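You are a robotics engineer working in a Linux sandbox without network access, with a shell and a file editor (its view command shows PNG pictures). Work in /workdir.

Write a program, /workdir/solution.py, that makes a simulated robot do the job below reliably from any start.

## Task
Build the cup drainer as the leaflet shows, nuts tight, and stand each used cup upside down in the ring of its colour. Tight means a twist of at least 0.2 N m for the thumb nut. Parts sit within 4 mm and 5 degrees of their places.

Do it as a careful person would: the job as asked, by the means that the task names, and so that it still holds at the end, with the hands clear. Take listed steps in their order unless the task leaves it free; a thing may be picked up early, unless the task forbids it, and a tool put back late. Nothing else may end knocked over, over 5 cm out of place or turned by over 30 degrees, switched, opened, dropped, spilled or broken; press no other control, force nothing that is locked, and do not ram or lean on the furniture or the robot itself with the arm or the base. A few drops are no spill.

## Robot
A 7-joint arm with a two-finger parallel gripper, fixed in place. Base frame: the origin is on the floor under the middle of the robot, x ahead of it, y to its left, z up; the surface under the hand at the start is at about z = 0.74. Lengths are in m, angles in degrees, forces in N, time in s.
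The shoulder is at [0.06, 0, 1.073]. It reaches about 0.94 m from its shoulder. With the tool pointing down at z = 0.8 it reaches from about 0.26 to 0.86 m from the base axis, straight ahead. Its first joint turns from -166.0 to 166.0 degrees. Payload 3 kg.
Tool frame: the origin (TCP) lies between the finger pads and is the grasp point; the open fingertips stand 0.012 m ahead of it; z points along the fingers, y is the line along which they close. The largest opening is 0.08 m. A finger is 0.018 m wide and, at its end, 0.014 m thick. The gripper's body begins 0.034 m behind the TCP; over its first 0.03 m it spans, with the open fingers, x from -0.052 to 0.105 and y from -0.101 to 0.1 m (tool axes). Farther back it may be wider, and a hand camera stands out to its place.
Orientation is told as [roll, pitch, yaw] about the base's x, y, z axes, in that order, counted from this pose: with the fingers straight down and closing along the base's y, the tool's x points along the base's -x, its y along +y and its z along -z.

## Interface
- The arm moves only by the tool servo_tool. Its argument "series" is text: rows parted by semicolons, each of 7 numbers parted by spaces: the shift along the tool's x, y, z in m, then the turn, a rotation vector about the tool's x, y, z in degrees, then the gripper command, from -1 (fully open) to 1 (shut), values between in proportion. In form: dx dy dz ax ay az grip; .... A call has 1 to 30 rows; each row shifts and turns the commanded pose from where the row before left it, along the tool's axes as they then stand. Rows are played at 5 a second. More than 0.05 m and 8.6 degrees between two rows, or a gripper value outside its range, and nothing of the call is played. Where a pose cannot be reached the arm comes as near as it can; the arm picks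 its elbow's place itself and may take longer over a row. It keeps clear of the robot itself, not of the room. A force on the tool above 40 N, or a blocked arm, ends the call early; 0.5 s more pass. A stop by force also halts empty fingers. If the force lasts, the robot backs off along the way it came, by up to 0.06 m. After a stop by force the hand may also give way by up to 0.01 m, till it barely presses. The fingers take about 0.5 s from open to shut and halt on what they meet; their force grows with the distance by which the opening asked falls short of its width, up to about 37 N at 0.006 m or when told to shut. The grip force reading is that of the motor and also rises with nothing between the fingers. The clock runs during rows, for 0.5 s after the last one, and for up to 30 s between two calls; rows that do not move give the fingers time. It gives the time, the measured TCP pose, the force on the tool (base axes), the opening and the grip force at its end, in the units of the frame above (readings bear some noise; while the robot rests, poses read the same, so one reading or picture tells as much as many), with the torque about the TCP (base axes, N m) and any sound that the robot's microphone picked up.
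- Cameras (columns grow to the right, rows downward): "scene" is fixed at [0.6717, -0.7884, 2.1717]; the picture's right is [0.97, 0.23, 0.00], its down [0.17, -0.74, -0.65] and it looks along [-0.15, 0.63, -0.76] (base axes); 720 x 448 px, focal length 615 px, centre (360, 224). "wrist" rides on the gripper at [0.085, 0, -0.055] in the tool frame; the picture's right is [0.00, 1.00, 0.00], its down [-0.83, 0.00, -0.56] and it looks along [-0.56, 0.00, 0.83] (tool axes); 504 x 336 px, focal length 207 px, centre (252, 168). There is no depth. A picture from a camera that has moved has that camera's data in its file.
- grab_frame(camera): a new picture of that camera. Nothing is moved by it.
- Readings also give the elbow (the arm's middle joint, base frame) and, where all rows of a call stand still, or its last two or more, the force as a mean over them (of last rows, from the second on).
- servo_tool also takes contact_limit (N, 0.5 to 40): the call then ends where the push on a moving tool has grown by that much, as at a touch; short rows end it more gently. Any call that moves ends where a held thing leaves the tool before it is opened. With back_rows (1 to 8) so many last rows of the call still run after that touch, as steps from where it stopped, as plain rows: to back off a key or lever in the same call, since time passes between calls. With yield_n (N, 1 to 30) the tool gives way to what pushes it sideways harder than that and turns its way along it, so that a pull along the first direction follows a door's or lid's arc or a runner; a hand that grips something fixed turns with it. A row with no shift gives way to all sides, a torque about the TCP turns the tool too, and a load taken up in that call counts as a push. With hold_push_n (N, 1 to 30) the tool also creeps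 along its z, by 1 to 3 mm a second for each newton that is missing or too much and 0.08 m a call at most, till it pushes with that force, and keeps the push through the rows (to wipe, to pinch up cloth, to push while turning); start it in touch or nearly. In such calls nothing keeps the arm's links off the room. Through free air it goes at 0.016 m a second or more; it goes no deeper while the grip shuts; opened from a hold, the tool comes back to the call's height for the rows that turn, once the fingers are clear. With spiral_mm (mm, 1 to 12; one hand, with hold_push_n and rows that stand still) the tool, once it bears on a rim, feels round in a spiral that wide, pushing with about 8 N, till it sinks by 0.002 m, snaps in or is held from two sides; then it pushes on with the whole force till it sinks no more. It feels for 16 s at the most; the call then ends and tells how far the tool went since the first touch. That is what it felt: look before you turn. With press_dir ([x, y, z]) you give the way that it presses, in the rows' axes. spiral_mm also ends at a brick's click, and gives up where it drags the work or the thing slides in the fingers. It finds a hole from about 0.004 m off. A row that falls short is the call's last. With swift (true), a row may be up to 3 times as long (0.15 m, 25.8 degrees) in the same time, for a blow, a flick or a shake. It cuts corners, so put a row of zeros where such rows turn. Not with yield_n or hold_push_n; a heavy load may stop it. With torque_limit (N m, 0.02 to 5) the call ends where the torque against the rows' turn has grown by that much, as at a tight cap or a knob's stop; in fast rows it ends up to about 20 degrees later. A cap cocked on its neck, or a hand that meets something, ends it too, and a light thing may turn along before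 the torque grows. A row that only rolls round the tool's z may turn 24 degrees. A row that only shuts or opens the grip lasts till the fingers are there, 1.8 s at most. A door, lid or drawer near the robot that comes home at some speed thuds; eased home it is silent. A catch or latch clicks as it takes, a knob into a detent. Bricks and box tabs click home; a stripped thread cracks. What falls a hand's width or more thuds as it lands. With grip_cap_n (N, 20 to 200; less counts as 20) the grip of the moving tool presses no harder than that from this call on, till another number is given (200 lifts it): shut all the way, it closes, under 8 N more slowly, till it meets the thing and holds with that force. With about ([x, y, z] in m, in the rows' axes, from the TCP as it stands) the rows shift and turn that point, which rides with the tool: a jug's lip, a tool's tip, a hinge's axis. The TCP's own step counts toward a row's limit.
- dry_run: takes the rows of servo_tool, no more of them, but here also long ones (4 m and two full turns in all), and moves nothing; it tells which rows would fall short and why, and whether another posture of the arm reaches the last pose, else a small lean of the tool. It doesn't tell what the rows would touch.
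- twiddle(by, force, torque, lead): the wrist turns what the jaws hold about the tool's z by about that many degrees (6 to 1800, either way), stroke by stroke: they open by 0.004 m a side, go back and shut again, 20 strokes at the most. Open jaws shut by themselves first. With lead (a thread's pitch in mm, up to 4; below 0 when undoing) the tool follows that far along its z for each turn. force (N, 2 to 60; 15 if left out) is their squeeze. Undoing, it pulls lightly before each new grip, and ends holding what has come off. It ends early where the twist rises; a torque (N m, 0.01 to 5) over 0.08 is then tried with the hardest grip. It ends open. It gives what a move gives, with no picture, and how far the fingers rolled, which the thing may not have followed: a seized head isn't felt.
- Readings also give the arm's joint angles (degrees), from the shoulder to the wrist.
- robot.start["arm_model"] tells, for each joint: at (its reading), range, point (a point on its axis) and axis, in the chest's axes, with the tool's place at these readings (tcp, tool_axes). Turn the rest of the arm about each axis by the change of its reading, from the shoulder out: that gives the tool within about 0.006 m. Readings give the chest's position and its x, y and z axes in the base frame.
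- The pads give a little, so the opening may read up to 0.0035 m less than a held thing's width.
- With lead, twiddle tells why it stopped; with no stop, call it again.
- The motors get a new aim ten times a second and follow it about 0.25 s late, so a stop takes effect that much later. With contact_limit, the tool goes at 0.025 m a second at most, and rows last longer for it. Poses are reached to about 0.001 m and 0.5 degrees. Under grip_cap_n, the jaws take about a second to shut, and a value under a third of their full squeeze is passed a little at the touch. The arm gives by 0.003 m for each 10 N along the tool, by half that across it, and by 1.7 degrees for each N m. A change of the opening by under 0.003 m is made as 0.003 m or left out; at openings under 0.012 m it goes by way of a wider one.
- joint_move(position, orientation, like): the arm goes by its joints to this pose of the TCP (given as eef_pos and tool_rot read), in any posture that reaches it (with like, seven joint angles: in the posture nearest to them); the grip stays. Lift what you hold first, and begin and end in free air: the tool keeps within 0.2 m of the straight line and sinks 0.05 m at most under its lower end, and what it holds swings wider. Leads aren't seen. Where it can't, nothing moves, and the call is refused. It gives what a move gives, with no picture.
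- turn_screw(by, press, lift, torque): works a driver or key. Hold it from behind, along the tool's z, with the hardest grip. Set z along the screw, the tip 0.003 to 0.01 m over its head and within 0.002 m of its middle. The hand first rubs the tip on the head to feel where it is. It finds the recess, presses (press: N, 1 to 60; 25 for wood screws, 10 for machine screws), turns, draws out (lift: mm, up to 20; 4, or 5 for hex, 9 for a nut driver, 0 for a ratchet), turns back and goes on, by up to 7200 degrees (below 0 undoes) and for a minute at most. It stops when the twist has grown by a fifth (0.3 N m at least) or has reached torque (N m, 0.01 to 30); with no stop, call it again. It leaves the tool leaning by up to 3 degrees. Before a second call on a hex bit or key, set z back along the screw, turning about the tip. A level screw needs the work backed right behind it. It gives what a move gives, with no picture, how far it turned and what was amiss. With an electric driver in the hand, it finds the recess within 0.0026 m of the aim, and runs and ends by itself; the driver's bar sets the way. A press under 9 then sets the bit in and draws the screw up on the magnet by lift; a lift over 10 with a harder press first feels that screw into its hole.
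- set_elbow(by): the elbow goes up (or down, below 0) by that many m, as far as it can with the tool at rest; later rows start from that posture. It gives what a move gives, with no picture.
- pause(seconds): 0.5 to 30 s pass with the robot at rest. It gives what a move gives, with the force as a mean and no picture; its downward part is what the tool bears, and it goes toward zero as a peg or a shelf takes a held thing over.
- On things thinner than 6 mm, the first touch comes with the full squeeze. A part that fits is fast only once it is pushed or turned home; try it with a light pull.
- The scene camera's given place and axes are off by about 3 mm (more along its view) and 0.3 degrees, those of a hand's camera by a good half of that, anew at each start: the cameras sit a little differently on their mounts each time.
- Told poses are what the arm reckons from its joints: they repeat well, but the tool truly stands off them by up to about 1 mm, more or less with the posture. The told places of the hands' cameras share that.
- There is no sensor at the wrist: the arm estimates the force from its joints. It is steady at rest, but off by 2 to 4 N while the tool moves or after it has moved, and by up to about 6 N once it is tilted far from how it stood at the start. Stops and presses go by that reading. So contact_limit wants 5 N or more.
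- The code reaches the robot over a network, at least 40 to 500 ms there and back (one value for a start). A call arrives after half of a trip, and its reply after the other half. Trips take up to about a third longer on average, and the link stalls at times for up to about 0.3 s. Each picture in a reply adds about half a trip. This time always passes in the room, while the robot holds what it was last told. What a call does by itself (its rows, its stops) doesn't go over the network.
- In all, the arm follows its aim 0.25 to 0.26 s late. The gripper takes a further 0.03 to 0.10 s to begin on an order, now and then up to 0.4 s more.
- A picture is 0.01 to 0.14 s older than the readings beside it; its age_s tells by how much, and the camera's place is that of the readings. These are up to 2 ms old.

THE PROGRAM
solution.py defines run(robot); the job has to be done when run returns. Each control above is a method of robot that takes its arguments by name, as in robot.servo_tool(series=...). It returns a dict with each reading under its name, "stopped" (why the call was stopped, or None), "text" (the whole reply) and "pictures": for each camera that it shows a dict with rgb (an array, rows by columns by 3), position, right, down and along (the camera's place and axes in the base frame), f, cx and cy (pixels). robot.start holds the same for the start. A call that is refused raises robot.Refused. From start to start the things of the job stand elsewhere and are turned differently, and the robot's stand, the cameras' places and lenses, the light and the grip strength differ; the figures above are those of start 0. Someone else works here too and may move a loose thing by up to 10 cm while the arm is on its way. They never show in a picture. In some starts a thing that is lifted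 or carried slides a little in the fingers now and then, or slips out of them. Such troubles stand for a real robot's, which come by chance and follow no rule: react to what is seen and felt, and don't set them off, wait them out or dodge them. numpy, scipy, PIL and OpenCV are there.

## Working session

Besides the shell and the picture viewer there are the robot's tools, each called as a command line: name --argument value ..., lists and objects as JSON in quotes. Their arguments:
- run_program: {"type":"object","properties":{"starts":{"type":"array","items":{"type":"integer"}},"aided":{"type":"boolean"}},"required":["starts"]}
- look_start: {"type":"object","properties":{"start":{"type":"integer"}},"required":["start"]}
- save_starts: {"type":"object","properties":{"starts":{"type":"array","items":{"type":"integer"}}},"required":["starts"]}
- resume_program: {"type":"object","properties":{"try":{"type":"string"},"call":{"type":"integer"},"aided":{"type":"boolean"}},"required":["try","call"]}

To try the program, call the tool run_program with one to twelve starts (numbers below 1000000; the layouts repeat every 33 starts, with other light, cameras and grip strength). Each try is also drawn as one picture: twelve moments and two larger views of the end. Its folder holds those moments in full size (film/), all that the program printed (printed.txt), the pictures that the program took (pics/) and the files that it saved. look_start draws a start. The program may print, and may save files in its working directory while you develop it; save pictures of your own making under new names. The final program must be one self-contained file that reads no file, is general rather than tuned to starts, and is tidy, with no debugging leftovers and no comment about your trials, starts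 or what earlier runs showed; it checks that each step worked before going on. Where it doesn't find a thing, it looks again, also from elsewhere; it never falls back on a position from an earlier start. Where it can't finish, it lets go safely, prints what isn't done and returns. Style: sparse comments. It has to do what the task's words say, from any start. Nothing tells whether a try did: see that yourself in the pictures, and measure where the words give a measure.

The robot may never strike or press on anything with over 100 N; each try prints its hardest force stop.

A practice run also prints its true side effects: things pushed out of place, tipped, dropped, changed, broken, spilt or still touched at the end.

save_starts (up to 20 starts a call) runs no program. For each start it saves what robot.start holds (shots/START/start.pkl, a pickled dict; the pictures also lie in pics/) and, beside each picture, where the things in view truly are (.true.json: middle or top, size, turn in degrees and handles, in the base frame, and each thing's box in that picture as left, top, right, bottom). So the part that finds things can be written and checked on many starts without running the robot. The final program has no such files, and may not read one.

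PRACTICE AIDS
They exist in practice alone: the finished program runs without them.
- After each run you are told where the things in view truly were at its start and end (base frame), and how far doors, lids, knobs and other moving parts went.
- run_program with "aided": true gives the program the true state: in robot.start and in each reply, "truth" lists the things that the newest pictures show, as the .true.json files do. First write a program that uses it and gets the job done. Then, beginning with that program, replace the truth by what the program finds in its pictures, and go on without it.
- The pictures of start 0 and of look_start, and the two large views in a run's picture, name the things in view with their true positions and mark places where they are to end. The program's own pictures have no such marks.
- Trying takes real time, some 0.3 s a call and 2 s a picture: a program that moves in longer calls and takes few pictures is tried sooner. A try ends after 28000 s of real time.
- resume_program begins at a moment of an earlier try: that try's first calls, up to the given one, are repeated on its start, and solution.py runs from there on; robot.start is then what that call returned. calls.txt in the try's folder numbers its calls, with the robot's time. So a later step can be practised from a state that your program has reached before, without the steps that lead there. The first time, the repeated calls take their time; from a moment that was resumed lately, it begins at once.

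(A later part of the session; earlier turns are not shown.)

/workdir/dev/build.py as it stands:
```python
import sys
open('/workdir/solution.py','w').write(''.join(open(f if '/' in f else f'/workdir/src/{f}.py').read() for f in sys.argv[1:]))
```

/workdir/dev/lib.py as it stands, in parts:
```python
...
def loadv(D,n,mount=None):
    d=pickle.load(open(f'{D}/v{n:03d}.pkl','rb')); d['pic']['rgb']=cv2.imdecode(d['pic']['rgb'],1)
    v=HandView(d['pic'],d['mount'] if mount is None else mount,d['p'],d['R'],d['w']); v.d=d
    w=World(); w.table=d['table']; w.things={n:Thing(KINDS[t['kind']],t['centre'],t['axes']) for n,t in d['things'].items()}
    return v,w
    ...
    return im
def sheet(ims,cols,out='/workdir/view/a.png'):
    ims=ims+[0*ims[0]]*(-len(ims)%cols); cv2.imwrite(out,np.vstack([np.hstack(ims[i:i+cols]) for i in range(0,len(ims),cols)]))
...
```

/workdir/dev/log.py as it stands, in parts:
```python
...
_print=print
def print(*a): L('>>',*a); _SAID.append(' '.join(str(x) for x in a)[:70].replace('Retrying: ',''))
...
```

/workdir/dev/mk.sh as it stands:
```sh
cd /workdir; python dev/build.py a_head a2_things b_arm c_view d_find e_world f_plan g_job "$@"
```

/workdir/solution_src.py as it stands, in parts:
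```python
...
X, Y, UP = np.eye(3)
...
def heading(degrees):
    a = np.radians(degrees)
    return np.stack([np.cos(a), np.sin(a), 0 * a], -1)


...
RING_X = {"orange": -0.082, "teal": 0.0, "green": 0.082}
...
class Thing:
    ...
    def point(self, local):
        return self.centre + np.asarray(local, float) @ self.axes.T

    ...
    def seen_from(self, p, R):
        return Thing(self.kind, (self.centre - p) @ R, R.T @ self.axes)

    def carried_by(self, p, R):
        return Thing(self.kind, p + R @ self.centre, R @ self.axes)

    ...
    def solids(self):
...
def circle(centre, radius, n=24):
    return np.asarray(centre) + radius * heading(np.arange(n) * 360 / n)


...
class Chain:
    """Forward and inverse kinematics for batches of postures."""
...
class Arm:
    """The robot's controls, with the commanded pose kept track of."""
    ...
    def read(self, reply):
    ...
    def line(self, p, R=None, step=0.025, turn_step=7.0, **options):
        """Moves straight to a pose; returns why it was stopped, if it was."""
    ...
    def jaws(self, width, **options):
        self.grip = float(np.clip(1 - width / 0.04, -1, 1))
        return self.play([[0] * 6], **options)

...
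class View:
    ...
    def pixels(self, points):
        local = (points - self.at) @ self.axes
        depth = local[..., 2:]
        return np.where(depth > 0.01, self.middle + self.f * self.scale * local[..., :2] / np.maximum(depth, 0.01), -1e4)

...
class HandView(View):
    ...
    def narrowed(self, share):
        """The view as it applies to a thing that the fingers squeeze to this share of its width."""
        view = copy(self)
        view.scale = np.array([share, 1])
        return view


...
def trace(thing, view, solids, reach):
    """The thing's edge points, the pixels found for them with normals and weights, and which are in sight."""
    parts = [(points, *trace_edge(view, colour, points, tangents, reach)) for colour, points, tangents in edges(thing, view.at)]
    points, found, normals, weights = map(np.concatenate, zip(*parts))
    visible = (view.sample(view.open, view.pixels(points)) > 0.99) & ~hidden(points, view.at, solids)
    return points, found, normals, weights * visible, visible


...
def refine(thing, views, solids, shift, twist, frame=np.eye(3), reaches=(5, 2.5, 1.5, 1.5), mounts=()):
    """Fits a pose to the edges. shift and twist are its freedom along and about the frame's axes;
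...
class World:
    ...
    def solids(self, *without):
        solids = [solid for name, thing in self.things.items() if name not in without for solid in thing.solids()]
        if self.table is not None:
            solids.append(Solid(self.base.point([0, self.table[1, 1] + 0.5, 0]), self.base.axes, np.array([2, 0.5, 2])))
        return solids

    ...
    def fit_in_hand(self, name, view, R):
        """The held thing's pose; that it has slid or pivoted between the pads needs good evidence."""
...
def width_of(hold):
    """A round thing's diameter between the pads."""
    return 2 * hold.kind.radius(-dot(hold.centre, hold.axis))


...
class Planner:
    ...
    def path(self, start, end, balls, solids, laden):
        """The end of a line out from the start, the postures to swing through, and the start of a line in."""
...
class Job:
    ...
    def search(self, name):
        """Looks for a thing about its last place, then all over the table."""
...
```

```bash
cd /workdir && cat > dev/t27.py <<'E'
exec(open('/workdir/dev/lib.py').read())
import re
rows=[]
for D in sorted(sum([glob.glob('runs/'+g) for g in sys.argv[1:]],[])):
    if not os.path.exists(D+'/log.txt'): continue
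    L=open(D+'/log.txt').read()
    for m in re.finditer(r'put hopper \[\s*(\S+)\s+\S+\s+0.04\s*\] tilt180\n((?:  .*\n)+)',L):
        b=m.group(2); l=re.search(r'left v(\d+)',b); hs=re.findall(r'hold v(\d+) (\S+) a(\S+) (\[.*?\]) lean(\S+)',b)
        if not l or not hs: continue
        v,w=loadv(D,int(l.group(1))); x=float(m.group(1)); col=min(RING_X,key=lambda c:abs(RING_X[c]-x))
        T=v.d['truth']; c=[t for t in T if col in t['name']]; h=[t for t in T if 'hopper' in t['name']]
        if not c or not h: continue
        ring=np.array(h[0]['centre'])+x*heading(h[0]['yaw']); e=(np.array(c[0]['centre'])-ring)*[1,1,0]@v.d['R']*1e3
        eh=(w.things['hopper'].point([x,0,0])-ring)*[1,1,0]@v.d['R']*1e3
        lo=re.findall(r'lower \w+ \[(.*?)\] (\S+ \S+)',b)[-1]; si=re.findall(r'sighted hopper \[(.*?)\]',b)[-1]
        es=np.array(si.split(),float)*[1,1,0]@v.d['R']; el=np.array(lo[0].split(),float)*[1,1,0]@v.d['R']
        print(D[5:],col[:3],'v'+hs[0][0],'err',e[:2].round(1),'hop',(eh+es)[:2].round(1),'arm',el[:2].round(1),'hand',(e-eh-es-el)[:2].round(1),hs[-1][3],hs[-1][4],lo[1]); rows.append(np.r_[e[:2],(eh+es)[:2],el[:2],(e-eh-es-el)[:2]])
R=np.array([r for r in rows if abs(r[0])<5]); print(R.mean(0).round(2),R.std(0).round(2))
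E
python dev/t27.py '023*' '035*'
```

```text
023_start1 gre v92 err [-0.   1.4] hop [-0.6  0.9] arm [0.6 0. ] hand [0.  0.5] [ 0.6  0.  25.3] 179.1 yaw45 tilt-1
023_start1 tea v157 err [-22.  -1.] hop [-0.8  0.6] arm [-0.4  0.3] hand [-20.8  -1.9] [-1.8  0.4 27. ] 177.0 yaw95 tilt-3
023_start13 tea v63 err [ 1.  -0.1] hop [ 0.7 -0.8] arm [-0.4 -0.3] hand [0.7 0.9] [-1.4 -0.4 24.8] 177.0 yaw84 tilt-4
023_start13 gre v79 err [ 2.2 -0.5] hop [ 1.5 -0.1] arm [-0.3 -0.6] hand [1.  0.2] [-3.2 -0.4 25.4] 179.2 yaw104 tilt-2
023_start13 ora v99 err [-0.  0.] hop [ 0.3 -1.4] arm [-0.3  0.3] hand [0.  1.1] [-1.3 -0.3 25.2] 178.2 yaw95 tilt-2
023_start15 gre v66 err [ 0.3 -1. ] hop [0.8 0.5] arm [-0.9 -0.9] hand [ 0.3 -0.7] [-0.7 -0.5 24.5] 179.6 yaw105 tilt-2
023_start15 ora v85 err [ 1.3 -0.5] hop [1.1 0.4] arm [-0.  -0.4] hand [ 0.2 -0.4] [-0.8 -0.6 25. ] 179.1 yaw115 tilt-1
023_start15 tea v101 err [ 1.  -0.3] hop [0.1 1. ] arm [ 0.1 -0.4] hand [ 0.8 -0.8] [-0.2 -0.4 24.3] 178.4 yaw165 tilt-2
023_start16 gre v75 err [ 1.4 -0.4] hop [0.4 0.1] arm [-0.2 -0.3] hand [ 1.1 -0.2] [-0.1 -0.  25.7] 179.9 yaw30 tilt0
023_start16 ora v98 err [ 0.5 -0.9] hop [-0.1 -0.2] arm [-0.4  0. ] hand [ 1.  -0.7] [-0.  -0.  25.9] -179.9 yaw30 tilt0
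023_start16 tea v117 err [ 0.8 -0.6] hop [0.2 0.1] arm [ 0.1 -0.7] hand [ 0.5 -0.1] [-1.1  0.2 27.3] 178.2 yaw50 tilt0
023_start2 gre v63 err [ 0. -0.] hop [0.3 0.1] arm [-0.1 -0.2] hand [-0.2  0.1] [-1.2 -0.2 24.9] 178.0 yaw65 tilt-2
023_start2 tea v82 err [ 0.2 -2. ] hop [ 0.3 -0.3] arm [ 0.5 -0.5] hand [-0.6 -1.2] [-0.3 -0.  25.4] 179.9 yaw95 tilt0
023_start2 ora v101 err [ 1.  -0.1] hop [0.7 0.2] arm [0.6 0.8] hand [-0.3 -1.1] [ 0.1 -0.8 24. ] -179.2 yaw175 tilt2
023_start22 tea v83 err [ 1.  -0.2] hop [ 0.3 -0.9] arm [-0.3  0.5] hand [1.  0.3] [-0.4 -0.  25.7] 180.0 yaw-10 tilt-0
023_start22 gre v105 err [ 1.4 -0.1] hop [-0.2 -1. ] arm [0.3 0.5] hand [1.3 0.3] [-1.  -0.  26.8] 178.6 yaw-50 tilt-1
023_start22 ora v124 err [ 1. -0.] hop [ 0.7 -0. ] arm [ 0.2 -0.2] hand [0.1 0.2] [-0.5  0.  26.6] -179.9 yaw90 tilt1
023_start8 gre v197 err [-2.3 -2.8] hop [ 0.5 -0.9] arm [-0.6 -0. ] hand [-2.1 -1.9] [-0.4 -0.  25.9] 179.8 yaw-5 tilt0
035_start0 ora v72 err [-0.4 -2.2] hop [-0.3  0.2] arm [-0.1  0.2] hand [ 0.1 -2.6] [ 0.4 -0.  25.2] -180.0 yaw145 tilt0
035_start0 gre v105 err [0. 0.] hop [-0.2 -0. ] arm [ 0.2 -0.3] hand [0.  0.3] [-0.1  0.4 25.8] -179.9 yaw155 tilt-2
035_start0 tea v124 err [0. 0.] hop [-0.3  0.6] arm [ 0.1 -0.3] hand [ 0.2 -0.3] [-0.1 -0.  24.7] 179.8 yaw95 tilt-1
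035_start1 gre v63 err [ 0. -0.] hop [0.2 0.1] arm [0.1 0.1] hand [-0.3 -0.3] [ 0.5 -0.  25.1] 179.7 yaw45 tilt-0
035_start1 ora v79 err [-0.3 -1.4] hop [0.2 0.6] arm [-0.2  0.1] hand [-0.3 -2.1] [-0.  -0.  25.6] -179.9 yaw125 tilt0
035_start1 tea v103 err [-19.9  -1.8] hop [0.5 0.6] arm [ 0.  -0.4] hand [-20.4  -2. ] [-0.2  0.4 27.9] 179.0 yaw95 tilt-1
035_start14 gre v85 err [ 1.  -0.3] hop [0.6 1.1] arm [ 0.2 -0.4] hand [ 0.2 -1. ] [-0.8 -0.  25.4] 178.8 yaw75 tilt-1
035_start14 tea v101 err [0.4 0.9] hop [-0.4  0.4] arm [-0.2 -0.5] hand [1.  0.9] [-0.5 -0.  24.5] 179.9 yaw155 tilt-0
035_start14 ora v117 err [1.  0.1] hop [0.4 1.1] arm [-0.1 -0.4] hand [ 0.6 -0.6] [ 0.4  0.  25. ] 179.3 yaw95 tilt-1
035_start3 tea v70 err [ 0.2 -1.4] hop [1.3 0.4] arm [ 0.1 -0.7] hand [-1.2 -1.1] [-0.3  0.3 29.4] 177.4 yaw144 tilt-3
035_start3 gre v89 err [-1.  -0.1] hop [1.1 0.3] arm [-0.6 -0.9] hand [-1.4  0.5] [ 0.1 -0.  24.3] -180.0 yaw95 tilt0
035_start3 ora v115 err [-0.5 -1.3] hop [ 1.  -0.1] arm [-0.3 -0.7] hand [-1.1 -0.5] [ 0.  -0.  25.4] -179.9 yaw115 tilt0
035_start4 ora v88 err [-0.1 -2.2] hop [1.5 0.8] arm [ 0.1 -0.3] hand [-1.7 -2.7] [-0.1  0.  25.7] -179.8 yaw115 tilt0
035_start4 gre v107 err [ 1.3 -0.5] hop [ 2. -1.] arm [-0.5 -0.1] hand [-0.2  0.6] [-0.4  0.  25.9] 179.8 yaw25 tilt0
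035_start4 tea v126 err [1.9 1.2] hop [1.8 0.9] arm [-0.1 -0.6] hand [0.2 0.9] [-0.6 -0.6 26.3] 177.0 yaw95 tilt-1
035_start5 gre v79 err [ 1.4 -0.5] hop [0.7 0.5] arm [-0.1 -0.4] hand [ 0.7 -0.6] [-0.  -0.8 23.7] 179.5 yaw115 tilt-2
035_start5 ora v95 err [-0.  0.] hop [1.2 0.4] arm [-0.5 -0. ] hand [-0.7 -0.3] [-0.6  0.4 26.3] 179.4 yaw55 tilt-0
035_start5 tea v114 err [ 1.3 -0.5] hop [0.7 0.4] arm [0.4 0.2] hand [ 0.2 -1.1] [ 0.1 -0.  25. ] 180.0 yaw115 tilt-0
035_start7 gre v72 err [ 0.3 -2.2] hop [0.8 0.3] arm [-0.  -0.5] hand [-0.4 -2. ] [-0.1 -0.  25. ] 180.0 yaw125 tilt0
035_start7 ora v88 err [0. 0.] hop [ 0.2 -0. ] arm [-0.   0.1] hand [-0.1 -0. ] [-0.6 -1.  24.6] 179.5 yaw24 tilt-1
035_start7 tea v104 err [ 0.8 -1.8] hop [ 0.9 -0. ] arm [ 0.4 -0.2] hand [-0.5 -1.6] [-0.   0.  24.7] 180.0 yaw114 tilt0
[ 0.49 -0.55  0.55  0.13 -0.06 -0.21 -0.   -0.46] [0.84 0.94 0.61 0.6  0.34 0.38 0.79 0.96]
```

```bash
cd /workdir && cat src/c_view.py src/d_find.py
```

```text
# ---------------------------------------------------------------- pictures

def ramp(x, zero, one):
    return np.clip((x - zero) / (one - zero), 0, 1)


def colour_maps(rgb):
    """How well each pixel fits each material, with the table's green as the reference."""
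    light = np.log(cv2.GaussianBlur(rgb, (0, 0), 0.6) + 4)
    chroma = light[..., [0, 2]] - light[..., [1]]
    green, level = np.array([-0.19, -0.2]), np.log(140)
    for reach in (0.16, 0.12, 0.08):
        near = norm(chroma[::3, ::3] - green) < reach
        if near.mean() > 0.02:
            green, level = np.median(chroma[::3, ::3][near], 0), np.median(light[::3, ::3, 1][near])
    red, blue = np.moveaxis(chroma - green - [0.17, 0.16], -1, 0)
    bright, tint = light.max(2) - level, np.hypot(red, blue)
    maps = {
        "table": ramp(np.hypot(red + 0.17, blue + 0.16), 0.13, 0.07) * ramp(bright, -1.0, -0.7),
        "black": ramp(bright, -0.35, -0.65) * ramp(tint, 0.36, 0.2)
        * np.maximum(ramp(red + blue, -0.3, -0.16), ramp(bright, -0.8, -1.1)),
        "grey": ramp(tint, 0.15, 0.07) * ramp(bright, -0.85, -0.55),
        "white": ramp(tint, 0.2, 0.1) * ramp(bright, -0.25, 0.1),
        "wood": ramp(red, 0.04, 0.12) * ramp(red, 0.62, 0.45) * ramp(blue, -0.1, -0.2) * ramp(bright, -0.8, -0.5),
        "red": ramp(red, 0.4, 0.6) * ramp(blue + 0.2 * red, -0.05, 0.05),
        "orange": ramp(red, 0.3, 0.55) * ramp(blue + 0.2 * red, 0, -0.12),
        "teal": ramp(red - blue, -0.12, -0.35) * ramp(red, -0.15, -0.3),
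        "green": ramp(blue - red, -0.08, -0.22) * ramp(blue, -0.22, -0.36) * ramp(red, 0.05, -0.08),
    }
    return {name: m.astype(np.float32) for name, m in maps.items()}


class View:
    """A picture with its camera; mount is the correction of the camera's told pose."""

    def __init__(self, picture, mount):
        rgb = np.asarray(picture["rgb"], np.float32)
        self.rgb = cv2.GaussianBlur(rgb, (0, 0), 0.7)
        self.f, self.middle = picture["f"], np.array([picture["cx"], picture["cy"]]) - 0.5
        self.told_at = np.array(picture["position"])
        left, _, right = np.linalg.svd(np.array([picture[k] for k in ("right", "down", "along")]).T)
        self.told_axes = left @ right
        self.mount = mount
        self.scale = np.ones(2)
        self.open = np.zeros(self.rgb.shape[:2], np.float32)
        self.open[2:-2, 2:-2] = 1
        self.maps = colour_maps(rgb)

    @property
    def at(self):
        return self.told_at + self.told_axes @ self.mount[:3]

    @property
    def axes(self):
        return self.told_axes @ Rotation.from_rotvec(self.mount[3:]).as_matrix()

    def pixels(self, points):
        local = (points - self.at) @ self.axes
        depth = local[..., 2:]
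        return np.where(depth > 0.01, self.middle + self.f * self.scale * local[..., :2] / np.maximum(depth, 0.01), -1e4)

    @staticmethod
    def sample(image, pixels):
        return map_coordinates(image, [pixels[..., 1], pixels[..., 0]], order=1)

    def colour(self, name, points):
        return self.sample(self.maps[name], self.pixels(points))

    def without(self, colour, things):
        """The view with the colour blotted out where these round things account for it."""
        view = copy(self)
        view.maps = {**self.maps, colour: self.maps[colour].copy()}
        for thing in things:
            pixels = self.pixels(outline(thing, self.at, 8)[0])
            if np.abs(pixels).max() < 2000:
                cv2.fillConvexPoly(view.maps[colour], cv2.convexHull(np.rint(pixels).astype(np.int32)), 0)
        return view


class HandView(View):
    """The hand camera's picture, placed by the tool's pose and with the fingers left out."""

    def __init__(self, picture, mount, p, R, width):
        super().__init__(picture, mount)
        self.told_at = p + R @ CAMERA_AT
        for side in (-1, 1):
            for spans in (([-0.011, 0.011], [-0.001, 0.016], [0.012, -0.008]), ([-0.013, 0.013], [0.004, 0.03], [-0.006, -0.05])):
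                x, y, z = grid(*spans)
                corners = self.pixels(p + np.stack([x, side * (y + width / 2), z], 1) @ R.T)
                cv2.fillConvexPoly(self.open, cv2.convexHull(np.rint(corners).astype(np.int32)), 0)
        self.maps = {name: m * self.open for name, m in self.maps.items()}

    def narrowed(self, share):
        """The view as it applies to a thing that the fingers squeeze to this share of its width."""
        view = copy(self)
        view.scale = np.array([share, 1])
        return view


# ---------------------------------------------------------------- finding flat things by their colour patterns

def border(half_x, half_y, z):
    return np.vstack([patch(np.linspace(-half_x, half_x, 11), [-half_y, half_y], z),
                      patch([-half_x, half_x], np.linspace(-half_y, half_y, 7)[1:-1], z)])


def on_leaflet(xs, heights):
    x, s = grid(xs, heights)
    return x[:, None] * X + s[:, None] * LEAFLET_SLOPE


# Rows of colour, weight and the local points at which the colour is looked for.
PATTERNS = {
    BASE: [("wood", 0.5, border(0.158, 0.043, 0)), ("wood", -0.7, border(0.175, 0.06, -0.01)),
           ("wood", 0.5, patch([-0.12, -0.08, -0.045, 0.045, 0.08, 0.12], [-0.012, 0.012], 0)),
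           ("white", 0.5, circle(0.006 * UP, 0.028, 12)), ("wood", -0.3, circle(0.006 * UP, 0.028, 12))],
    HOPPER: [*((colour, 0.4, circle([x, 0, 0.007], 0.039, 16)) for colour, x in RING_X.items()),
             ("grey", 0.3, patch([-0.154, -0.13, 0.13, 0.154], [-0.018, 0.018], 0)),
             ("grey", 0.3, np.vstack([circle([x, 0, 0], 0.024, 6) for x in RING_X.values()]))],
    PEG_BOARD: [("wood", 1.0, border(0.09, 0.02, 0.01)), ("wood", -1.0, border(0.102, 0.032, 0.005))],
    LEAFLET: [("white", 0.5, on_leaflet(np.linspace(-0.2, 0.2, 15), [0.007])),
              ("white", -0.5, patch(np.linspace(-0.2, 0.2, 15), [-0.007], 0)),
              ("white", 0.5, on_leaflet([-0.204, 0.204], np.linspace(0.01, 0.1, 4))),
              ("white", -0.5, on_leaflet([-0.218, 0.218], np.linspace(0.01, 0.1, 4))),
              ("table", -1.0, on_leaflet(np.linspace(-0.2, 0.2, 5), [0.03, 0.1, 0.2]))],
}


def flat(kind, poses):
    """Level things from rows of x, y, z and yaw."""
    return Thing(kind, poses[..., :3], turn(UP, poses[..., 3]))


def pattern_match(things, view):
    """The pattern's points, each one's share, and what each adds to the fit."""
    rows = PATTERNS[things.kind]
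    total = sum(max(weight, 0) for _, weight, _ in rows)
    points = [local @ np.swapaxes(things.axes, -1, -2) + things.centre[..., None, :] for _, _, local in rows]
    weights = np.concatenate([np.full(len(local), weight / len(local) / total) for _, weight, local in rows])
    colours = np.concatenate([view.colour(row[0], at) for row, at in zip(rows, points)], -1)
    return np.concatenate(points, -2), np.maximum(weights, 0), weights * colours


def best_flat(kind, views, points, yaws):
    """The pose about the given points that fits the kind's pattern best."""
    if not len(points):
        return None
    index, yaw = grid(np.arange(len(points)), yaws)
    poses = np.column_stack([points[index], yaw])
    offsets = [0, -1, 1, -2, 2]
    steps = np.stack(grid(offsets, offsets, [0], offsets), 1) * [0.006, 0.006, 0, 2.5]
    for scale in (1, 0.6, 0.35, 0.2, 0):
        scores = sum(pattern_match(flat(kind, poses), view)[2].sum(-1) for view in views)
        best = poses[np.argmax(scores)]
        poses = best + scale * steps
    return flat(kind, best)


def showing(colour, views, z, share):
    """Points at a height, within the arm's range, whose surroundings show the colour."""
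    cells = np.arange(-1.15, 1.15, 0.012)
    points = patch(cells, cells, z)
    seen = [cv2.blur(view.colour(colour, points).reshape(len(cells), -1), (5, 5)).ravel() for view in views]
    return points[(np.sort(seen, 0)[-2:].mean(0) > share) & (np.abs(norm(points[:, :2]) - 0.66) < 0.48)]


# ---------------------------------------------------------------- finding round things by their outlines

def outline(things, eye, n):
    """Points and tangents on the foot's arc, the top's arc and the two sides, and each point's share."""
    kind, axis, centre = things.kind, things.axis[..., None, :], things.centre[..., None, :]
    along = dot(eye - centre, axis)
    aside = eye - centre - along[..., None] * axis
    front = unit(aside)
    across = np.cross(axis, front)
    taper = (kind.top - kind.foot) / kind.height
    graze = np.arccos(np.clip((kind.radius(0) + taper * along) / (norm(aside) + 1e-9), -1, 1))
    t = (np.arange(n) + 0.5) / n * 2 - 1
    points, tangents, shares = [], [], []
    for end, radius in ((-1, kind.foot), (1, kind.top + kind.lip)):
        facing = end * along > kind.height / 2
        span = np.where(facing, np.pi - graze, graze)
        a = (np.pi * facing + span * t)[..., None]
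        radial = np.cos(a) * front + np.sin(a) * across
        points.append(centre + end * (kind.height / 2 - kind.bevel) * axis + (radius - kind.bevel) * radial)
        tangents.append(np.cos(a) * across - np.sin(a) * front)
        shares.append(2 * span * radius + 0 * t)
    for side in (-1, 1):
        radial = np.cos(graze)[..., None] * front + side * np.sin(graze)[..., None] * across
        z = 0.45 * kind.height * t[:, None]
        points.append(centre + z * axis + (kind.radius(z) - kind.bevel) * radial)
        tangents.append(unit(axis + taper * radial) + 0 * z)
        shares.append(kind.height * np.sin(graze) * norm(aside) / norm(eye - centre) + 0 * t)
    points, tangents, shares = np.concatenate(points, -2), np.concatenate(tangents, -2), np.concatenate(shares, -1)
    normals = unit(np.cross(tangents, points - eye))
    outward = np.sign(dot(normals, points - centre))[..., None]
    return points + kind.bevel * outward * normals, outward * tangents, shares / shares.sum(-1, keepdims=True)


def outline_match(things, view, slack=0.0):
    """The outline's points, each one's share, and what each adds by the colour just inside and not outside."""
    kind = things.kind
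    points, tangents, shares = outline(things, view.at, 6)
    rays = points - view.at
    step = np.maximum(1.8 * norm(rays) / view.f, slack)[..., None]
    outward = unit(np.cross(tangents, rays))
    inside = view.colour(kind.colour, points - (step + 2 * kind.lip) * outward)
    if kind.lip:
        inside[..., 6:12] = np.maximum(inside[..., 6:12], 0.8 * view.colour("white", (points - step * outward)[..., 6:12, :]))
    return points, shares, shares * (inside - view.colour(kind.colour, points + step * outward))


def match(things, view, slack=0.0):
    return pattern_match(things, view) if things.kind in PATTERNS else outline_match(things, view, slack)


def evidence(thing, views, solids, slack=0.0):
    """How well the views bear the pose out, from 0 to 1, and how many views' worth of the thing they show."""
    fit = shown = 0.0
    for view in views:
        points, shares, fits = match(thing, view, slack)
        visible = view.sample(view.open, view.pixels(points)) * ~hidden(points, view.at, solids)
        fit, shown = fit + max(0, dot(fits, visible)), shown + dot(shares, visible)
    return fit / (shown + 0.05), shown


def trial_axes(kind):
    rises = [kind.lying_rise] + ([0.7] if kind is SPACER else [])
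    turns = np.arange(0, 360, 20.0)
    axes = [UP[None], -UP[None]] + [np.sqrt(1 - rise ** 2) * heading(turns) + rise * UP for rise in rises]
    axes = np.vstack(axes)
    if kind.foot == kind.top:
        axes = axes[axes @ [0.01, 0.001, 1] > 0]
    return axes_about(axes)


def blob(kind, view, points):
    """How much a patch of the kind's colour and size stands out at the points."""
    pixels, per_metre = view.pixels(points)[:, None], (view.f / norm(points - view.at))[:, None, None]
    inner, outer = (view.sample(view.maps[kind.colour], pixels + per_metre * circle(0 * UP, radius, n)[:, :2]).mean(1)
                    for radius, n in ((0.5 * min(kind.foot, kind.height), 4), (1.2 * np.hypot(kind.top, kind.height / 2), 8)))
    return inner * (1 - 0.9 * outer)


def round_candidates(kind, views, points, count=4):
    """Well separated poses about the given centres whose outlines fit the colour best."""
    cover = sum(blob(kind, view, points) for view in views)
    order = np.argsort(-cover)[:800]
    points = points[order[cover[order] > 0.4]]
    axes = trial_axes(kind)
    which, turned = grid(np.arange(len(points)), np.arange(len(axes)))
    things = Thing(kind, points[which], axes[turned])
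    things = things[things.centre[:, 2] - kind.depth(things.axis[:, 2]) > TABLE - 0.006]
    if not len(things.centre):
        return []
    scores = sum(np.maximum(0, outline_match(things, view, 0.3 * kind.foot)[2].sum(-1)) for view in views)
    scores *= np.where(things.tilt < 1, 1.2, 1.0)
    found = []
    while len(found) < count and scores.max() > 0.3:
        found.append(things[np.argmax(scores)])
        scores[(norm(things.centre - found[-1].centre) < 0.025) & (angle(things.axis, found[-1].axis) < 40)] = 0
    return found


# ---------------------------------------------------------------- fitting poses to colours and edges

SCATTER = np.vstack([np.zeros(6), np.random.default_rng(0).normal(size=(400, 6))])


def freedom_of(shift, twist):
    return np.concatenate([np.broadcast_to(shift, 3), np.radians(np.broadcast_to(twist, 3))])


def changed(thing, change, frame):
    """The thing shifted along and turned about the frame's axes."""
    return Thing(thing.kind, thing.centre + change[..., :3] @ frame.T,
                 Rotation.from_rotvec(change[..., 3:] @ frame.T).as_matrix() @ thing.axes)


def align(thing, views, shift, twist, frame=np.eye(3)):
    """Searches about a pose for the one whose colours fit best."""
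    for scale in (1, 0.7, 0.45, 0.3, 0.2):
        things = changed(thing, scale * SCATTER * freedom_of(shift, twist), frame)
        scores = np.mean([match(things, view, 0.4 * scale * np.max(shift))[2].sum(-1) for view in views], 0)
        thing = things[np.argmax(scores - 0.01 * scale * norm(SCATTER))]
    return thing


def wall_edge(x, radius, height, side, eye, n=30):
    """The outline of a ring's outer (side 1) or inner (-1) wall: its foot where it faces the eye, else its top."""
    points = circle(x * X, radius, n)
    outward = side * unit(points - x * X)
    return points + height * UP * (dot(outward, eye - points) < 0)[:, None], np.cross(outward, UP)


def straight_edge(a, b, n):
    a, b = np.array(a), np.array(b)
    return a + np.linspace(0.06, 0.94, n)[:, None] * (b - a), np.tile(unit(b - a), (n, 1))


def edges(thing, eye):
    """Rows of the colour inside an edge (if it is known), its points and its tangents."""
    kind = thing.kind
    if kind is BASE:
        corners = patch([-0.165, 0.165], [-0.05, 0.05], 0)[[0, 1, 3, 2, 0]]
        local = [(None, *straight_edge(a, b, n)) for a, b, n in zip(corners, corners[1:], (10, 26, 10, 26))]
        local += [("white", *wall_edge(0, radius, 0.006, side, thing.local(eye))) for radius, side in ((0.0305, 1), (0.02525, -1))]
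        for x in (-ROD_X, ROD_X):
            rod = Thing(Kind("rod", "", 0.05, 0.004, 0.004), np.array([x, 0, ROD_TOP - BASE_TOP - 0.026]), np.eye(3))
            local.append((None, *(a[16:] for a in outline(rod, thing.local(eye), 8)[:2])))
    elif kind is HOPPER:
        local = [(colour, *wall_edge(x, radius, 0.008, side, thing.local(eye)))
                 for colour, x in RING_X.items() for radius, side in ((0.04085, 1), (0.0373, -1))]
        for s in (-1, 1):
            local += [(None, *wall_edge(s * ROD_X, 0.00485, 0, -1, eye, 12)),
                      (None, *straight_edge([-0.124, s * 0.042, 0], [0.124, s * 0.042, 0], 16)),
                      (None, *straight_edge([s * 0.16, -0.025, 0], [s * 0.16, 0.025, 0], 10)),
                      *((None, *straight_edge([s * 0.126, y, 0], [s * 0.16, y, 0], 6)) for y in (-0.025, 0.025))]
    else:
        points, tangents, shares = outline(thing, eye, 16)
        colours = [kind.colour, "white" if kind.lip else kind.colour, kind.colour, kind.colour]
        return [(colour, points[i:i + 16], tangents[i:i + 16])
                for colour, i in zip(colours, range(0, 64, 16)) if shares[i] > 0.004]
    return [(colour, thing.point(points), tangents @ thing.axes.T) for colour, points, tangents in local]


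def trace_edge(view, colour, points, tangents, reach):
    """The pixels of the strongest edges across the expected ones, with their normals and weights."""
    pixels = view.pixels(points)
    normals = unit(view.pixels(points + 1e-4 * tangents) - pixels)[:, ::-1] * [1, -1]
    offsets = np.arange(-reach - 0.5, reach + 0.6, 0.25)
    probes = pixels[:, None] + offsets[:, None] * normals[:, None]
    profile = cv2.remap(view.rgb, probes.astype(np.float32), None, cv2.INTER_CUBIC)
    strength = norm(profile[:, 4:] - profile[:, :-4])
    probes, offsets = probes[:, 2:-2], offsets[2:-2]
    merit = 1 - 0.3 * (offsets / reach) ** 2 + 0 * strength
    if colour:
        inner, outer = (view.sample(view.maps[colour], probes + d * normals[:, None]) for d in (-1.7, 1.7))
        merit = merit * (0.15 + np.clip(inner - outer, 0, 0.6))
    rows, best = np.arange(len(points)), np.argmax(strength * merit, 1)
    near = np.abs(np.arange(len(offsets)) - best[:, None]) <= 3
    peak = near * np.maximum(strength - 0.75 * strength[rows, best, None], 0) + 1e-9 * near
    found = pixels + (peak @ offsets / peak.sum(1))[:, None] * normals
    weights = ramp(strength[rows, best], 4, 12) * ramp(merit[rows, best], 0.1, 0.4)
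    return found, normals, weights * (view.sample(view.open, found) > 0.99) * (np.abs(offsets[best]) < reach)


def trace(thing, view, solids, reach):
    """The thing's edge points, the pixels found for them with normals and weights, and which are in sight."""
    parts = [(points, *trace_edge(view, colour, points, tangents, reach)) for colour, points, tangents in edges(thing, view.at)]
    points, found, normals, weights = map(np.concatenate, zip(*parts))
    visible = (view.sample(view.open, view.pixels(points)) > 0.99) & ~hidden(points, view.at, solids)
    return points, found, normals, weights * visible, visible


def agreement(thing, views, solids):
    """The share of the thing's visible edges that the views show where the pose has them."""
    hits = count = 0.0
    for view in views:
        points, found, normals, weights, visible = trace(thing, view, solids, 4)
        slack = 0.7 + 0.0006 * view.f / norm(points - view.at)
        hits += dot(np.sqrt(weights), np.exp(-(dot(view.pixels(points) - found, normals) / slack) ** 2 / 2))
        count += visible.sum()
    return hits / (count + 3)


def refine(thing, views, solids, shift, twist, frame=np.eye(3), reaches=(5, 2.5, 1.5, 1.5), mounts=()):
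    """Fits a pose to the edges. shift and twist are its freedom along and about the frame's axes;
    the given camera mounts are corrected too, and a round thing's outline may seem swollen by blur."""
    freedom, mount_freedom = freedom_of(shift, twist), freedom_of(0.002, 0.23)
    swell = 0 if thing.kind in PATTERNS else 0.8

    def moved(x):
        for i, mount in enumerate(mounts, 1):
            mount[:] = x[6 * i:6 * i + 6] * mount_freedom
        return changed(thing, x[:6] * freedom, frame)

    def misfit(x):
        now = moved(x)
        errors = np.concatenate([weights * (dot(view.pixels(now.point(local)) - found, normals) + swell * x[-1]) / 0.5
                                 for view, local, found, normals, weights in traces])
        return np.concatenate([0.5 * np.sign(errors) * np.sqrt(np.log1p(errors ** 2)), x])

    x = np.concatenate([np.zeros(6), *(mount / mount_freedom for mount in mounts), [0]])
    for reach in reaches:
        now, traces = moved(x), []
        for view in views:
            points, found, normals, weights, _ = trace(now, view, solids, reach)
            traces.append((view, now.local(points), found, normals, weights))
        x = least_squares(misfit, x, max_nfev=12, xtol=1e-3, ftol=1e-3).x
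    return moved(x)
```

```bash
cd /workdir && cat > dev/t28.py <<'E'
exec(open('/workdir/dev/lib.py').read())
ims=[]
for a in sys.argv[1:]:
    D,n=a.split(':'); D='runs/'+D; v,w=loadv(D,int(n)); name=v.d['held']; t0=w.things[name]; hold=t0.seen_from(v.d['p'],v.d['R'])
    vv=v.narrowed(min(1,v.d['w']/width_of(hold))); t=w.fit_in_hand(name,vv,v.d['R'])
    sc=3; im=cv2.resize(np.ascontiguousarray(v.d['pic']['rgb'][...,::-1]),None,fx=sc,fy=sc,interpolation=cv2.INTER_CUBIC)
    pts,found,nr,wt,vis=trace(t,vv,[],2.5)
    for u,f,k in zip(vv.pixels(pts),found,wt):
        cv2.circle(im,tuple(np.rint((u+.5)*sc-.5).astype(int).tolist()),1,(255,0,255),-1)
        if k>0.3: cv2.circle(im,tuple(np.rint((f+.5)*sc-.5).astype(int).tolist()),1,(0,255,255),-1)
    im=im[95*sc:320*sc,182*sc:322*sc].copy(); cv2.putText(im,a,(3,15),0,0.5,(0,0,255),1); ims.append(im)
cv2.imwrite('view/a.png',np.hstack(ims))
E
python dev/t28.py 035_start1:103 023_start1:157 035_start4:88 035_start7:72
```

```text
(no output)
```

View /workdir/view/a.png

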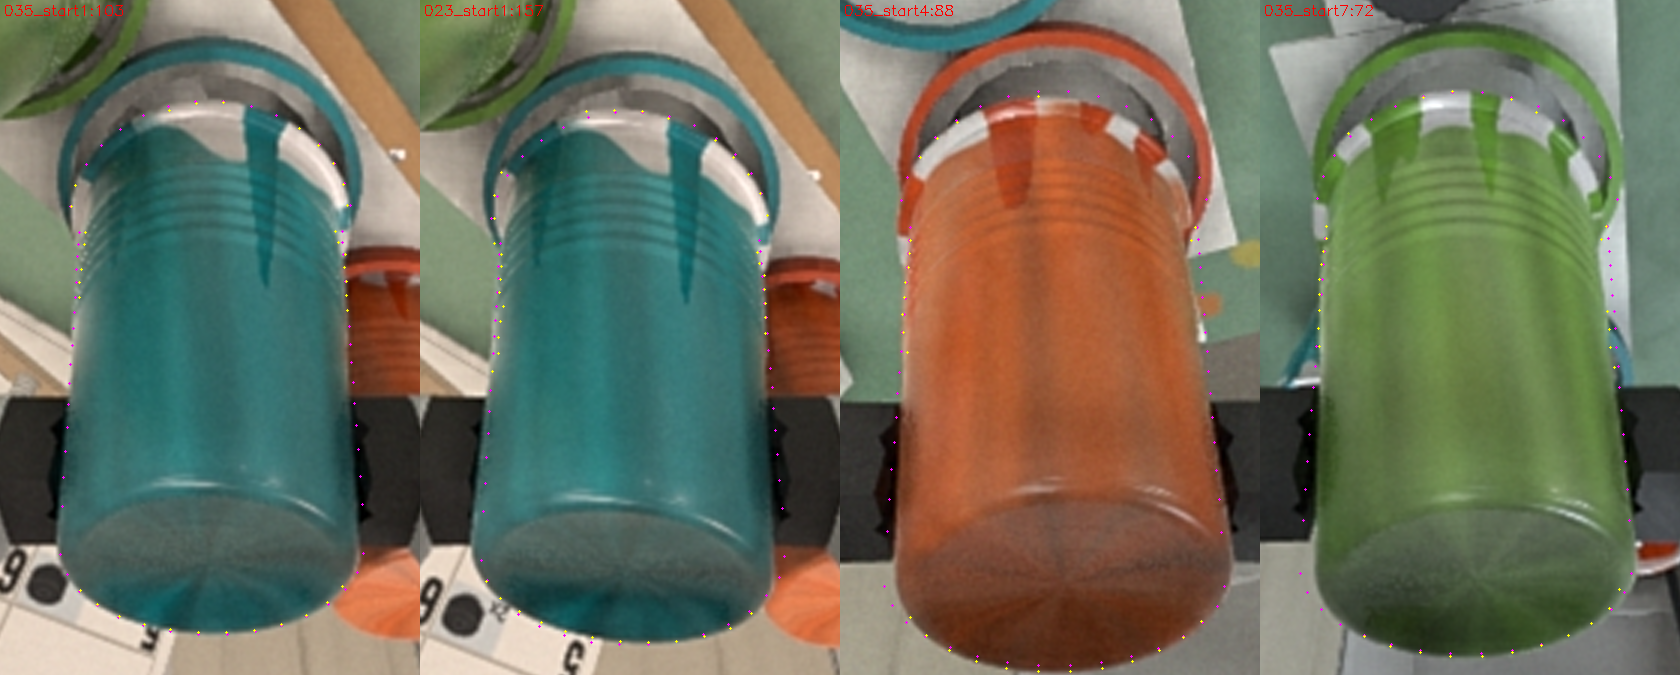

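```bash
cd /workdir && cat > dev/t29.py <<'E'
exec(open('/workdir/dev/lib.py').read())
import re
rows=[]
for D in sorted(sum([glob.glob('runs/'+g) for g in sys.argv[1:]],[])):
    if not os.path.exists(D+'/log.txt'): continue
    L=open(D+'/log.txt').read()
    for m in re.finditer(r'put hopper \[\s*(\S+)\s+\S+\s+0.04\s*\] tilt180\n((?:  .*\n)+)',L):
        b=m.group(2); l=re.search(r'left v(\d+)',b); hs=re.findall(r'hold v(\d+)',b)
        if not l or len(hs)<2: continue
        v,w=loadv(D,int(l.group(1))); x=float(m.group(1)); col=min(RING_X,key=lambda c:abs(RING_X[c]-x))
        T=v.d['truth']; c=[t for t in T if col in t['name']]; h=[t for t in T if 'hopper' in t['name']]
        if not c or not h: continue
        ring=np.array(h[0]['centre'])+x*heading(h[0]['yaw']); e=(np.array(c[0]['centre'])-ring)*[1,1,0]@v.d['R']*1e3
        v1,w1=loadv(D,int(hs[-2])); v2,w2=loadv(D,int(hs[-1])); name=v1.d['held']; out=[]
        for va,wa in ((v1,w1),(v2,w2)):
            t0=wa.things[name]; hold=t0.seen_from(va.d['p'],va.d['R']); vv=va.narrowed(min(1,va.d['w']/width_of(hold)))
            t=refine(wa.fit_in_hand(name,vv,va.d['R']),[vv],wa.solids(name) if va is v2 else [],[0.002,0.001,0.002],[3,3,1.5],va.d['R']); wa.things[name]=t
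            hop=refine(wa.things['hopper'],[va],wa.solids('hopper'),[0.003,0.003,0.0004],[0.01,0.01,0.3],reaches=(4,2,1.5))
            t=t.seen_from(va.d['p'],va.d['R']).carried_by(v2.d['p'],v2.d['R'])
            out.append((t.point([0,0,0.04])-hop.point([x,0,0]))@v2.d['R']*1e3)
        f=refine(w.things[name],[v],w.solids(name),[0.003,0.003,0.0002],[.1,.1,1]); hop=refine(w.things['hopper'],[v],w.solids('hopper'),[0.003,0.003,0.0004],[0.01,0.01,0.3],reaches=(4,2,1.5))
        ef=(f.centre-hop.point([x,0,0]))*[1,1,0]@v2.d['R']*1e3
        print(D[5:],col[:3],'v'+hs[-2],'true',e[:2].round(1),'above',out[0].round(1),'down',out[1].round(1),'after',ef[:2].round(1)); rows.append(np.r_[e[:2],out[0][:2]-e[:2],out[1][:2]-e[:2],ef[:2]-e[:2]])
R=np.array([r for r in rows if abs(r[0])<5]); print(R.mean(0).round(2),R.std(0).round(2))
E
python dev/t29.py '023*' '035*'
```

```text
023_start1 gre v92 true [-0.   1.4] above [-0.8 -0.9  0.1] down [-0.8  1.1  0.2] after [-0.6  0.2]
023_start1 tea v157 true [-22.  -1.] above [-0.3  0.4 -2.7] down [-0.1  1.3 -2.6] after [-1.  -1.1]
023_start13 tea v63 true [ 1.  -0.1] above [-0.2 -0.   0.4] down [-2.2  0.1  0.5] after [ 0.8 -0.2]
023_start13 gre v79 true [ 2.2 -0.5] above [ 0.1 -0.6  0.1] down [-0.4 -0.7  0.5] after [ 1.3 -0.2]
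023_start13 ora v99 true [-0.  0.] above [ 0.  -0.2  0.1] down [-2.   0.3  0.5] after [0.6 0.8]
023_start15 gre v66 true [ 0.3 -1. ] above [-2.  -1.8 -0.1] down [-3.1 -1.1  0.2] after [ 0.2 -0.7]
023_start15 ora v85 true [ 1.3 -0.5] above [-0.5 -1.6 -0.5] down [-1.  -0.9 -0.4] after [ 0.4 -0.3]
023_start15 tea v101 true [ 1.  -0.3] above [-0.2 -0.9 -0.1] down [-2.  -0.5  0.3] after [ 0.6 -0.6]
023_start16 gre v75 true [ 1.4 -0.4] above [-0.4  0.5  0.2] down [-2.6 -1.1  0.8] after [-0.1 -0.1]
023_start16 ora v98 true [ 0.5 -0.9] above [-1.1  0.4  0.5] down [-1.2 -0.9  0.6] after [ 1.4 -0.3]
023_start16 tea v117 true [ 0.8 -0.6] above [-0.3 -0.6 -2.3] down [-3.2 -0.5  0.7] after [1.  0.1]
023_start2 gre v63 true [ 0. -0.] above [-0.7 -0.3 -0.1] down [-2.7  0.  -0. ] after [0.6 0.6]
023_start2 tea v82 true [ 0.2 -2. ] above [-0.2 -3.  -1.6] down [-1.4 -3.2 -1.3] after [-0.3 -1.7]
023_start2 ora v101 true [ 1.  -0.1] above [-0.8  0.3 -0.4] down [ 0.4 -0.4 -0.8] after [ 0.5 -0.4]
023_start22 tea v83 true [ 1.  -0.2] above [-1.3  0.4  0.7] down [-1.8 -0.1  0.8] after [0.5 0.2]
023_start22 gre v105 true [ 1.4 -0.1] above [ 0.3  0.5 -0.1] down [-1.2 -1.1  0.4] after [ 1.2 -0.2]
023_start22 ora v124 true [ 1. -0.] above [-0.6  0.2  0.7] down [-2.1  0.3  0.9] after [ 1.5 -0. ]
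023_start8 gre v197 true [-2.3 -2.8] above [-0.4 -1.6 -1.5] down [-0.1 -1.4 -1.5] after [ 1.1 -0.2]
035_start0 ora v72 true [-0.4 -2.2] above [-1.8 -3.  -0.2] down [-1.5 -2.4 -0.2] after [ 0.2 -1.7]
035_start0 gre v105 true [0. 0.] above [ 0.3 -0.7  0.2] down [-1.5  0.5  0.1] after [-0.2  0.4]
035_start0 tea v124 true [0. 0.] above [-0.5 -0.8 -0.4] down [-1.4 -1.1  0.2] after [0.3 0.1]
035_start1 gre v63 true [ 0. -0.] above [-0.5  0.5 -0.1] down [-1.5  0.8  0.2] after [-0.6 -0.2]
035_start1 ora v79 true [-0.3 -1.4] above [ 0.6 -0.1 -1.3] down [-1.5 -0.7 -1.1] after [-0.4 -2. ]
035_start1 tea v103 true [-19.9  -1.8] above [-0.3 -0.5  1.5] down [-0.3  0.2  1.6] after [1.4 0.4]
035_start14 gre v85 true [ 1.  -0.3] above [-0.2 -0.8  0.4] down [-2.2 -0.3  0.7] after [0.8 0.6]
035_start14 tea v101 true [0.4 0.9] above [-1.4 -0.2  0.9] down [-1.3  0.2  1. ] after [0.9 0.1]
035_start14 ora v117 true [1.  0.1] above [-2.5 -0.3  0.4] down [-1.6 -0.1  0.3] after [0.7 0.4]
035_start3 tea v70 true [ 0.2 -1.4] above [-1.  -1.9 -0.6] down [-1.  -1.9  0.1] after [ 0.8 -0.6]
035_start3 gre v89 true [-1.  -0.1] above [-3.4 -0.6 -0.3] down [-2.8 -2.3 -0.4] after [-0.3  0.1]
035_start3 ora v115 true [-0.5 -1.3] above [-3.4 -2.   0.2] down [-1.  -1.4  0.2] after [-0.4 -0.7]
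035_start4 ora v88 true [-0.1 -2.2] above [-0.9 -0.6 -3.8] down [-2.2 -0.7 -3.8] after [-0.3 -1.9]
035_start4 gre v107 true [ 1.3 -0.5] above [-1.  -1.4  0.2] down [-2.9 -0.4  0.9] after [0.1 0.1]
035_start4 tea v126 true [1.9 1.2] above [-0.   0.2 -0.2] down [-2.7  0.7  0.4] after [0.9 0.6]
035_start5 gre v79 true [ 1.4 -0.5] above [-0.1 -0.4  0.1] down [-1.8 -0.6  0.4] after [ 0.7 -0.6]
035_start5 ora v95 true [-0.  0.] above [-0.8  0.9  0.1] down [-2.1  0.8  1. ] after [1.1 0.5]
035_start5 tea v114 true [ 1.3 -0.5] above [-0.3  0.1  0.8] down [-0.6 -0.1  0.8] after [0.9 0.1]
035_start7 gre v72 true [ 0.3 -2.2] above [ 0.  -0.7  0.1] down [-3.4 -2.3  0.5] after [-0.4 -2.4]
035_start7 ora v88 true [0. 0.] above [ 0.  -0.2 -0.1] down [-0.9  0.5  0.2] after [ 0.5 -0. ]
035_start7 tea v104 true [ 0.8 -1.8] above [-1.2 -2.1 -0.4] down [-2.3 -0.9 -0.2] after [ 0.9 -1. ]
[ 0.49 -0.55 -1.23 -0.08 -2.21 -0.04 -0.04  0.25] [0.84 0.94 1.03 0.86 1.28 0.7  0.83 0.61]
```

```bash
cd /workdir && cat > dev/x11.py <<'E'
Chain.__init__=lambda s,st: None
def run(robot):
    out=[]; ims=[]
    arm=Arm(robot); arm.grip=1-0.0447/0.04
    def tr(tag):
        d=robot.grab_frame(camera='wrist'); t=[t for t in d['truth'] if 'teal' in t['name']][0]; r=arm.reply
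        out.append(f"{tag} {t['centre']} y{t['yaw']} t{t['tilt']} {t['foot_top_z']} w{arm.width} s{arm.squeeze}"); ims.append(cv2.resize(np.array(d['pictures']['wrist']['rgb'])[90:320,172:332,::-1],None,fx=2,fy=2,interpolation=cv2.INTER_CUBIC)); return t
    tr('start')
    arm.aim=arm.p-0.0013*UP; arm.line(arm.p+0.0015*UP); tr('eased')
    for w in (0.0478,0.051,0.0542):
        arm.jaws(w); tr(str(w))
    cv2.imwrite('steps.png',np.hstack(ims))
    _print('\n'.join(out))
E
sh dev/mk.sh dev/log.py dev/x11.py
```

```text
(no output)
```

resume_program --try "035_start1" --call 580 --aided true

```text
start 1: the program ran to its end; ended at 1026 s after 9 calls; force stops 0; side effects: none; picture: runs/039_start1/film.png
truly, at the start (base frame, m): catch beaker middle [0.52, 0.509, 0.775], turned 60.0 degrees; drain hopper middle [0.266, 0.437, 0.765], turned -40.0 degrees; spacer tube middle [0.279, 0.301, 0.777], turned -94.0 degrees; spacer tube middle [0.65, 0.467, 0.777], turned -162.0 degrees; used orange cup middle [0.181, 0.72, 0.78], turned 83.0 degrees; used teal cup middle [0.341, 0.664, 0.78], turned -157.0 degrees; used green cup middle [0.086, 0.609, 0.78], turned 46.0 degrees; thumb nut middle [0.413, 0.618, 0.747], turned 30.0 degrees; thumb nut middle [0.612, 0.405, 0.747], turned -155.0 degrees; red mailer left front ear middle [0.517, 0.134, 0.741], turned to -0.0 degrees (shut 90.0, open 0.0); red mailer front wall middle [0.593, 0.056, 0.741], turned to 0.0 degrees (shut 90.0, open 0.0); red mailer left wall top middle [0.547, 0.223, 0.741], turned to 0.0 degrees (shut 90.0, open 0.0); red mailer left inner wall middle [0.525, 0.246, 0.741], turned to 0.0 degrees (shut 90.0, open 0.0); red mailer left outer wall middle [0.571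, 0.2, 0.741], turned to -0.0 degrees (shut 90.0, open 0.0); red mailer middle [0.654, 0.117, 0.741], turned -45.0 degrees; red mailer left back ear middle [0.636, 0.254, 0.741], turned to 0.0 degrees (shut 90.0, open 0.0)
truly, at the end (base frame, m): catch beaker middle [0.34, 0.537, 0.795], turned 86.0 degrees; drain hopper middle [0.34, 0.538, 0.86], turned -45.0 degrees; spacer tube middle [0.439, 0.438, 0.797], turned -89.0 degrees; spacer tube middle [0.24, 0.638, 0.797], turned -176.0 degrees; used orange cup middle [0.283, 0.597, 0.917], turned 108.0 degrees; used teal cup middle [0.34, 0.558, 0.903], turned 170.0 degrees; used green cup middle [0.398, 0.48, 0.917], turned -38.0 degrees; thumb nut middle [0.239, 0.638, 0.884], turned -43.0 degrees; thumb nut middle [0.44, 0.437, 0.884], turned 179.0 degrees; peg board middle [0.523, 0.403, 0.753], turned -45.0 degrees; drainer leaflet middle [0.518, 0.778, 0.873], turned -37.0 degrees; red mailer left inner wall middle [0.526, 0.246, 0.742], turned to -0.0 degrees (shut 90.0, open 0.0); red mailer left wall top middle [0.549, 0.223, 0.742], turned to -0.0 degrees (shut 90.0, open 0.0)
truly, parts that move: red mailer left front ear turns from 90 (shut) to 0 (open) degrees: -0 at the start, -0 to -0 on the way, -0 at the end; red mailer front wall turns from 90 (shut) to 0 (open) degrees: 0 at the start, 0 to 0 on the way, 0 at the end; red mailer left wall top turns from 90 (shut) to 0 (open) degrees: 0 at the start, 0 to 0 on the way, -0 at the end; red mailer left inner wall turns from 90 (shut) to 0 (open) degrees: 0 at the start, 0 to 0 on the way, -0 at the end; red mailer left outer wall turns from 90 (shut) to 0 (open) degrees: -0 at the start, -0 to -0 on the way, -0 at the end; red mailer left back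 ear turns from 90 (shut) to 0 (open) degrees: 0 at the start, 0 to 0 on the way, 0 at the end
start [0.34, 0.536, 0.916] y145.0 t178 [0.874, 0.959] w0.046 s10.4
eased [0.34, 0.536, 0.918] y145.0 t178 [0.876, 0.96] w0.0462 s11.5
0.0478 [0.34, 0.558, 0.903] y170.0 t119 [0.844, 0.962] w0.0481 s0.0
0.051 [0.34, 0.558, 0.903] y170.0 t119 [0.844, 0.962] w0.0511 s0.1
0.0542 [0.34, 0.558, 0.903] y170.0 t119 [0.844, 0.962] w0.0541 s0.0
```

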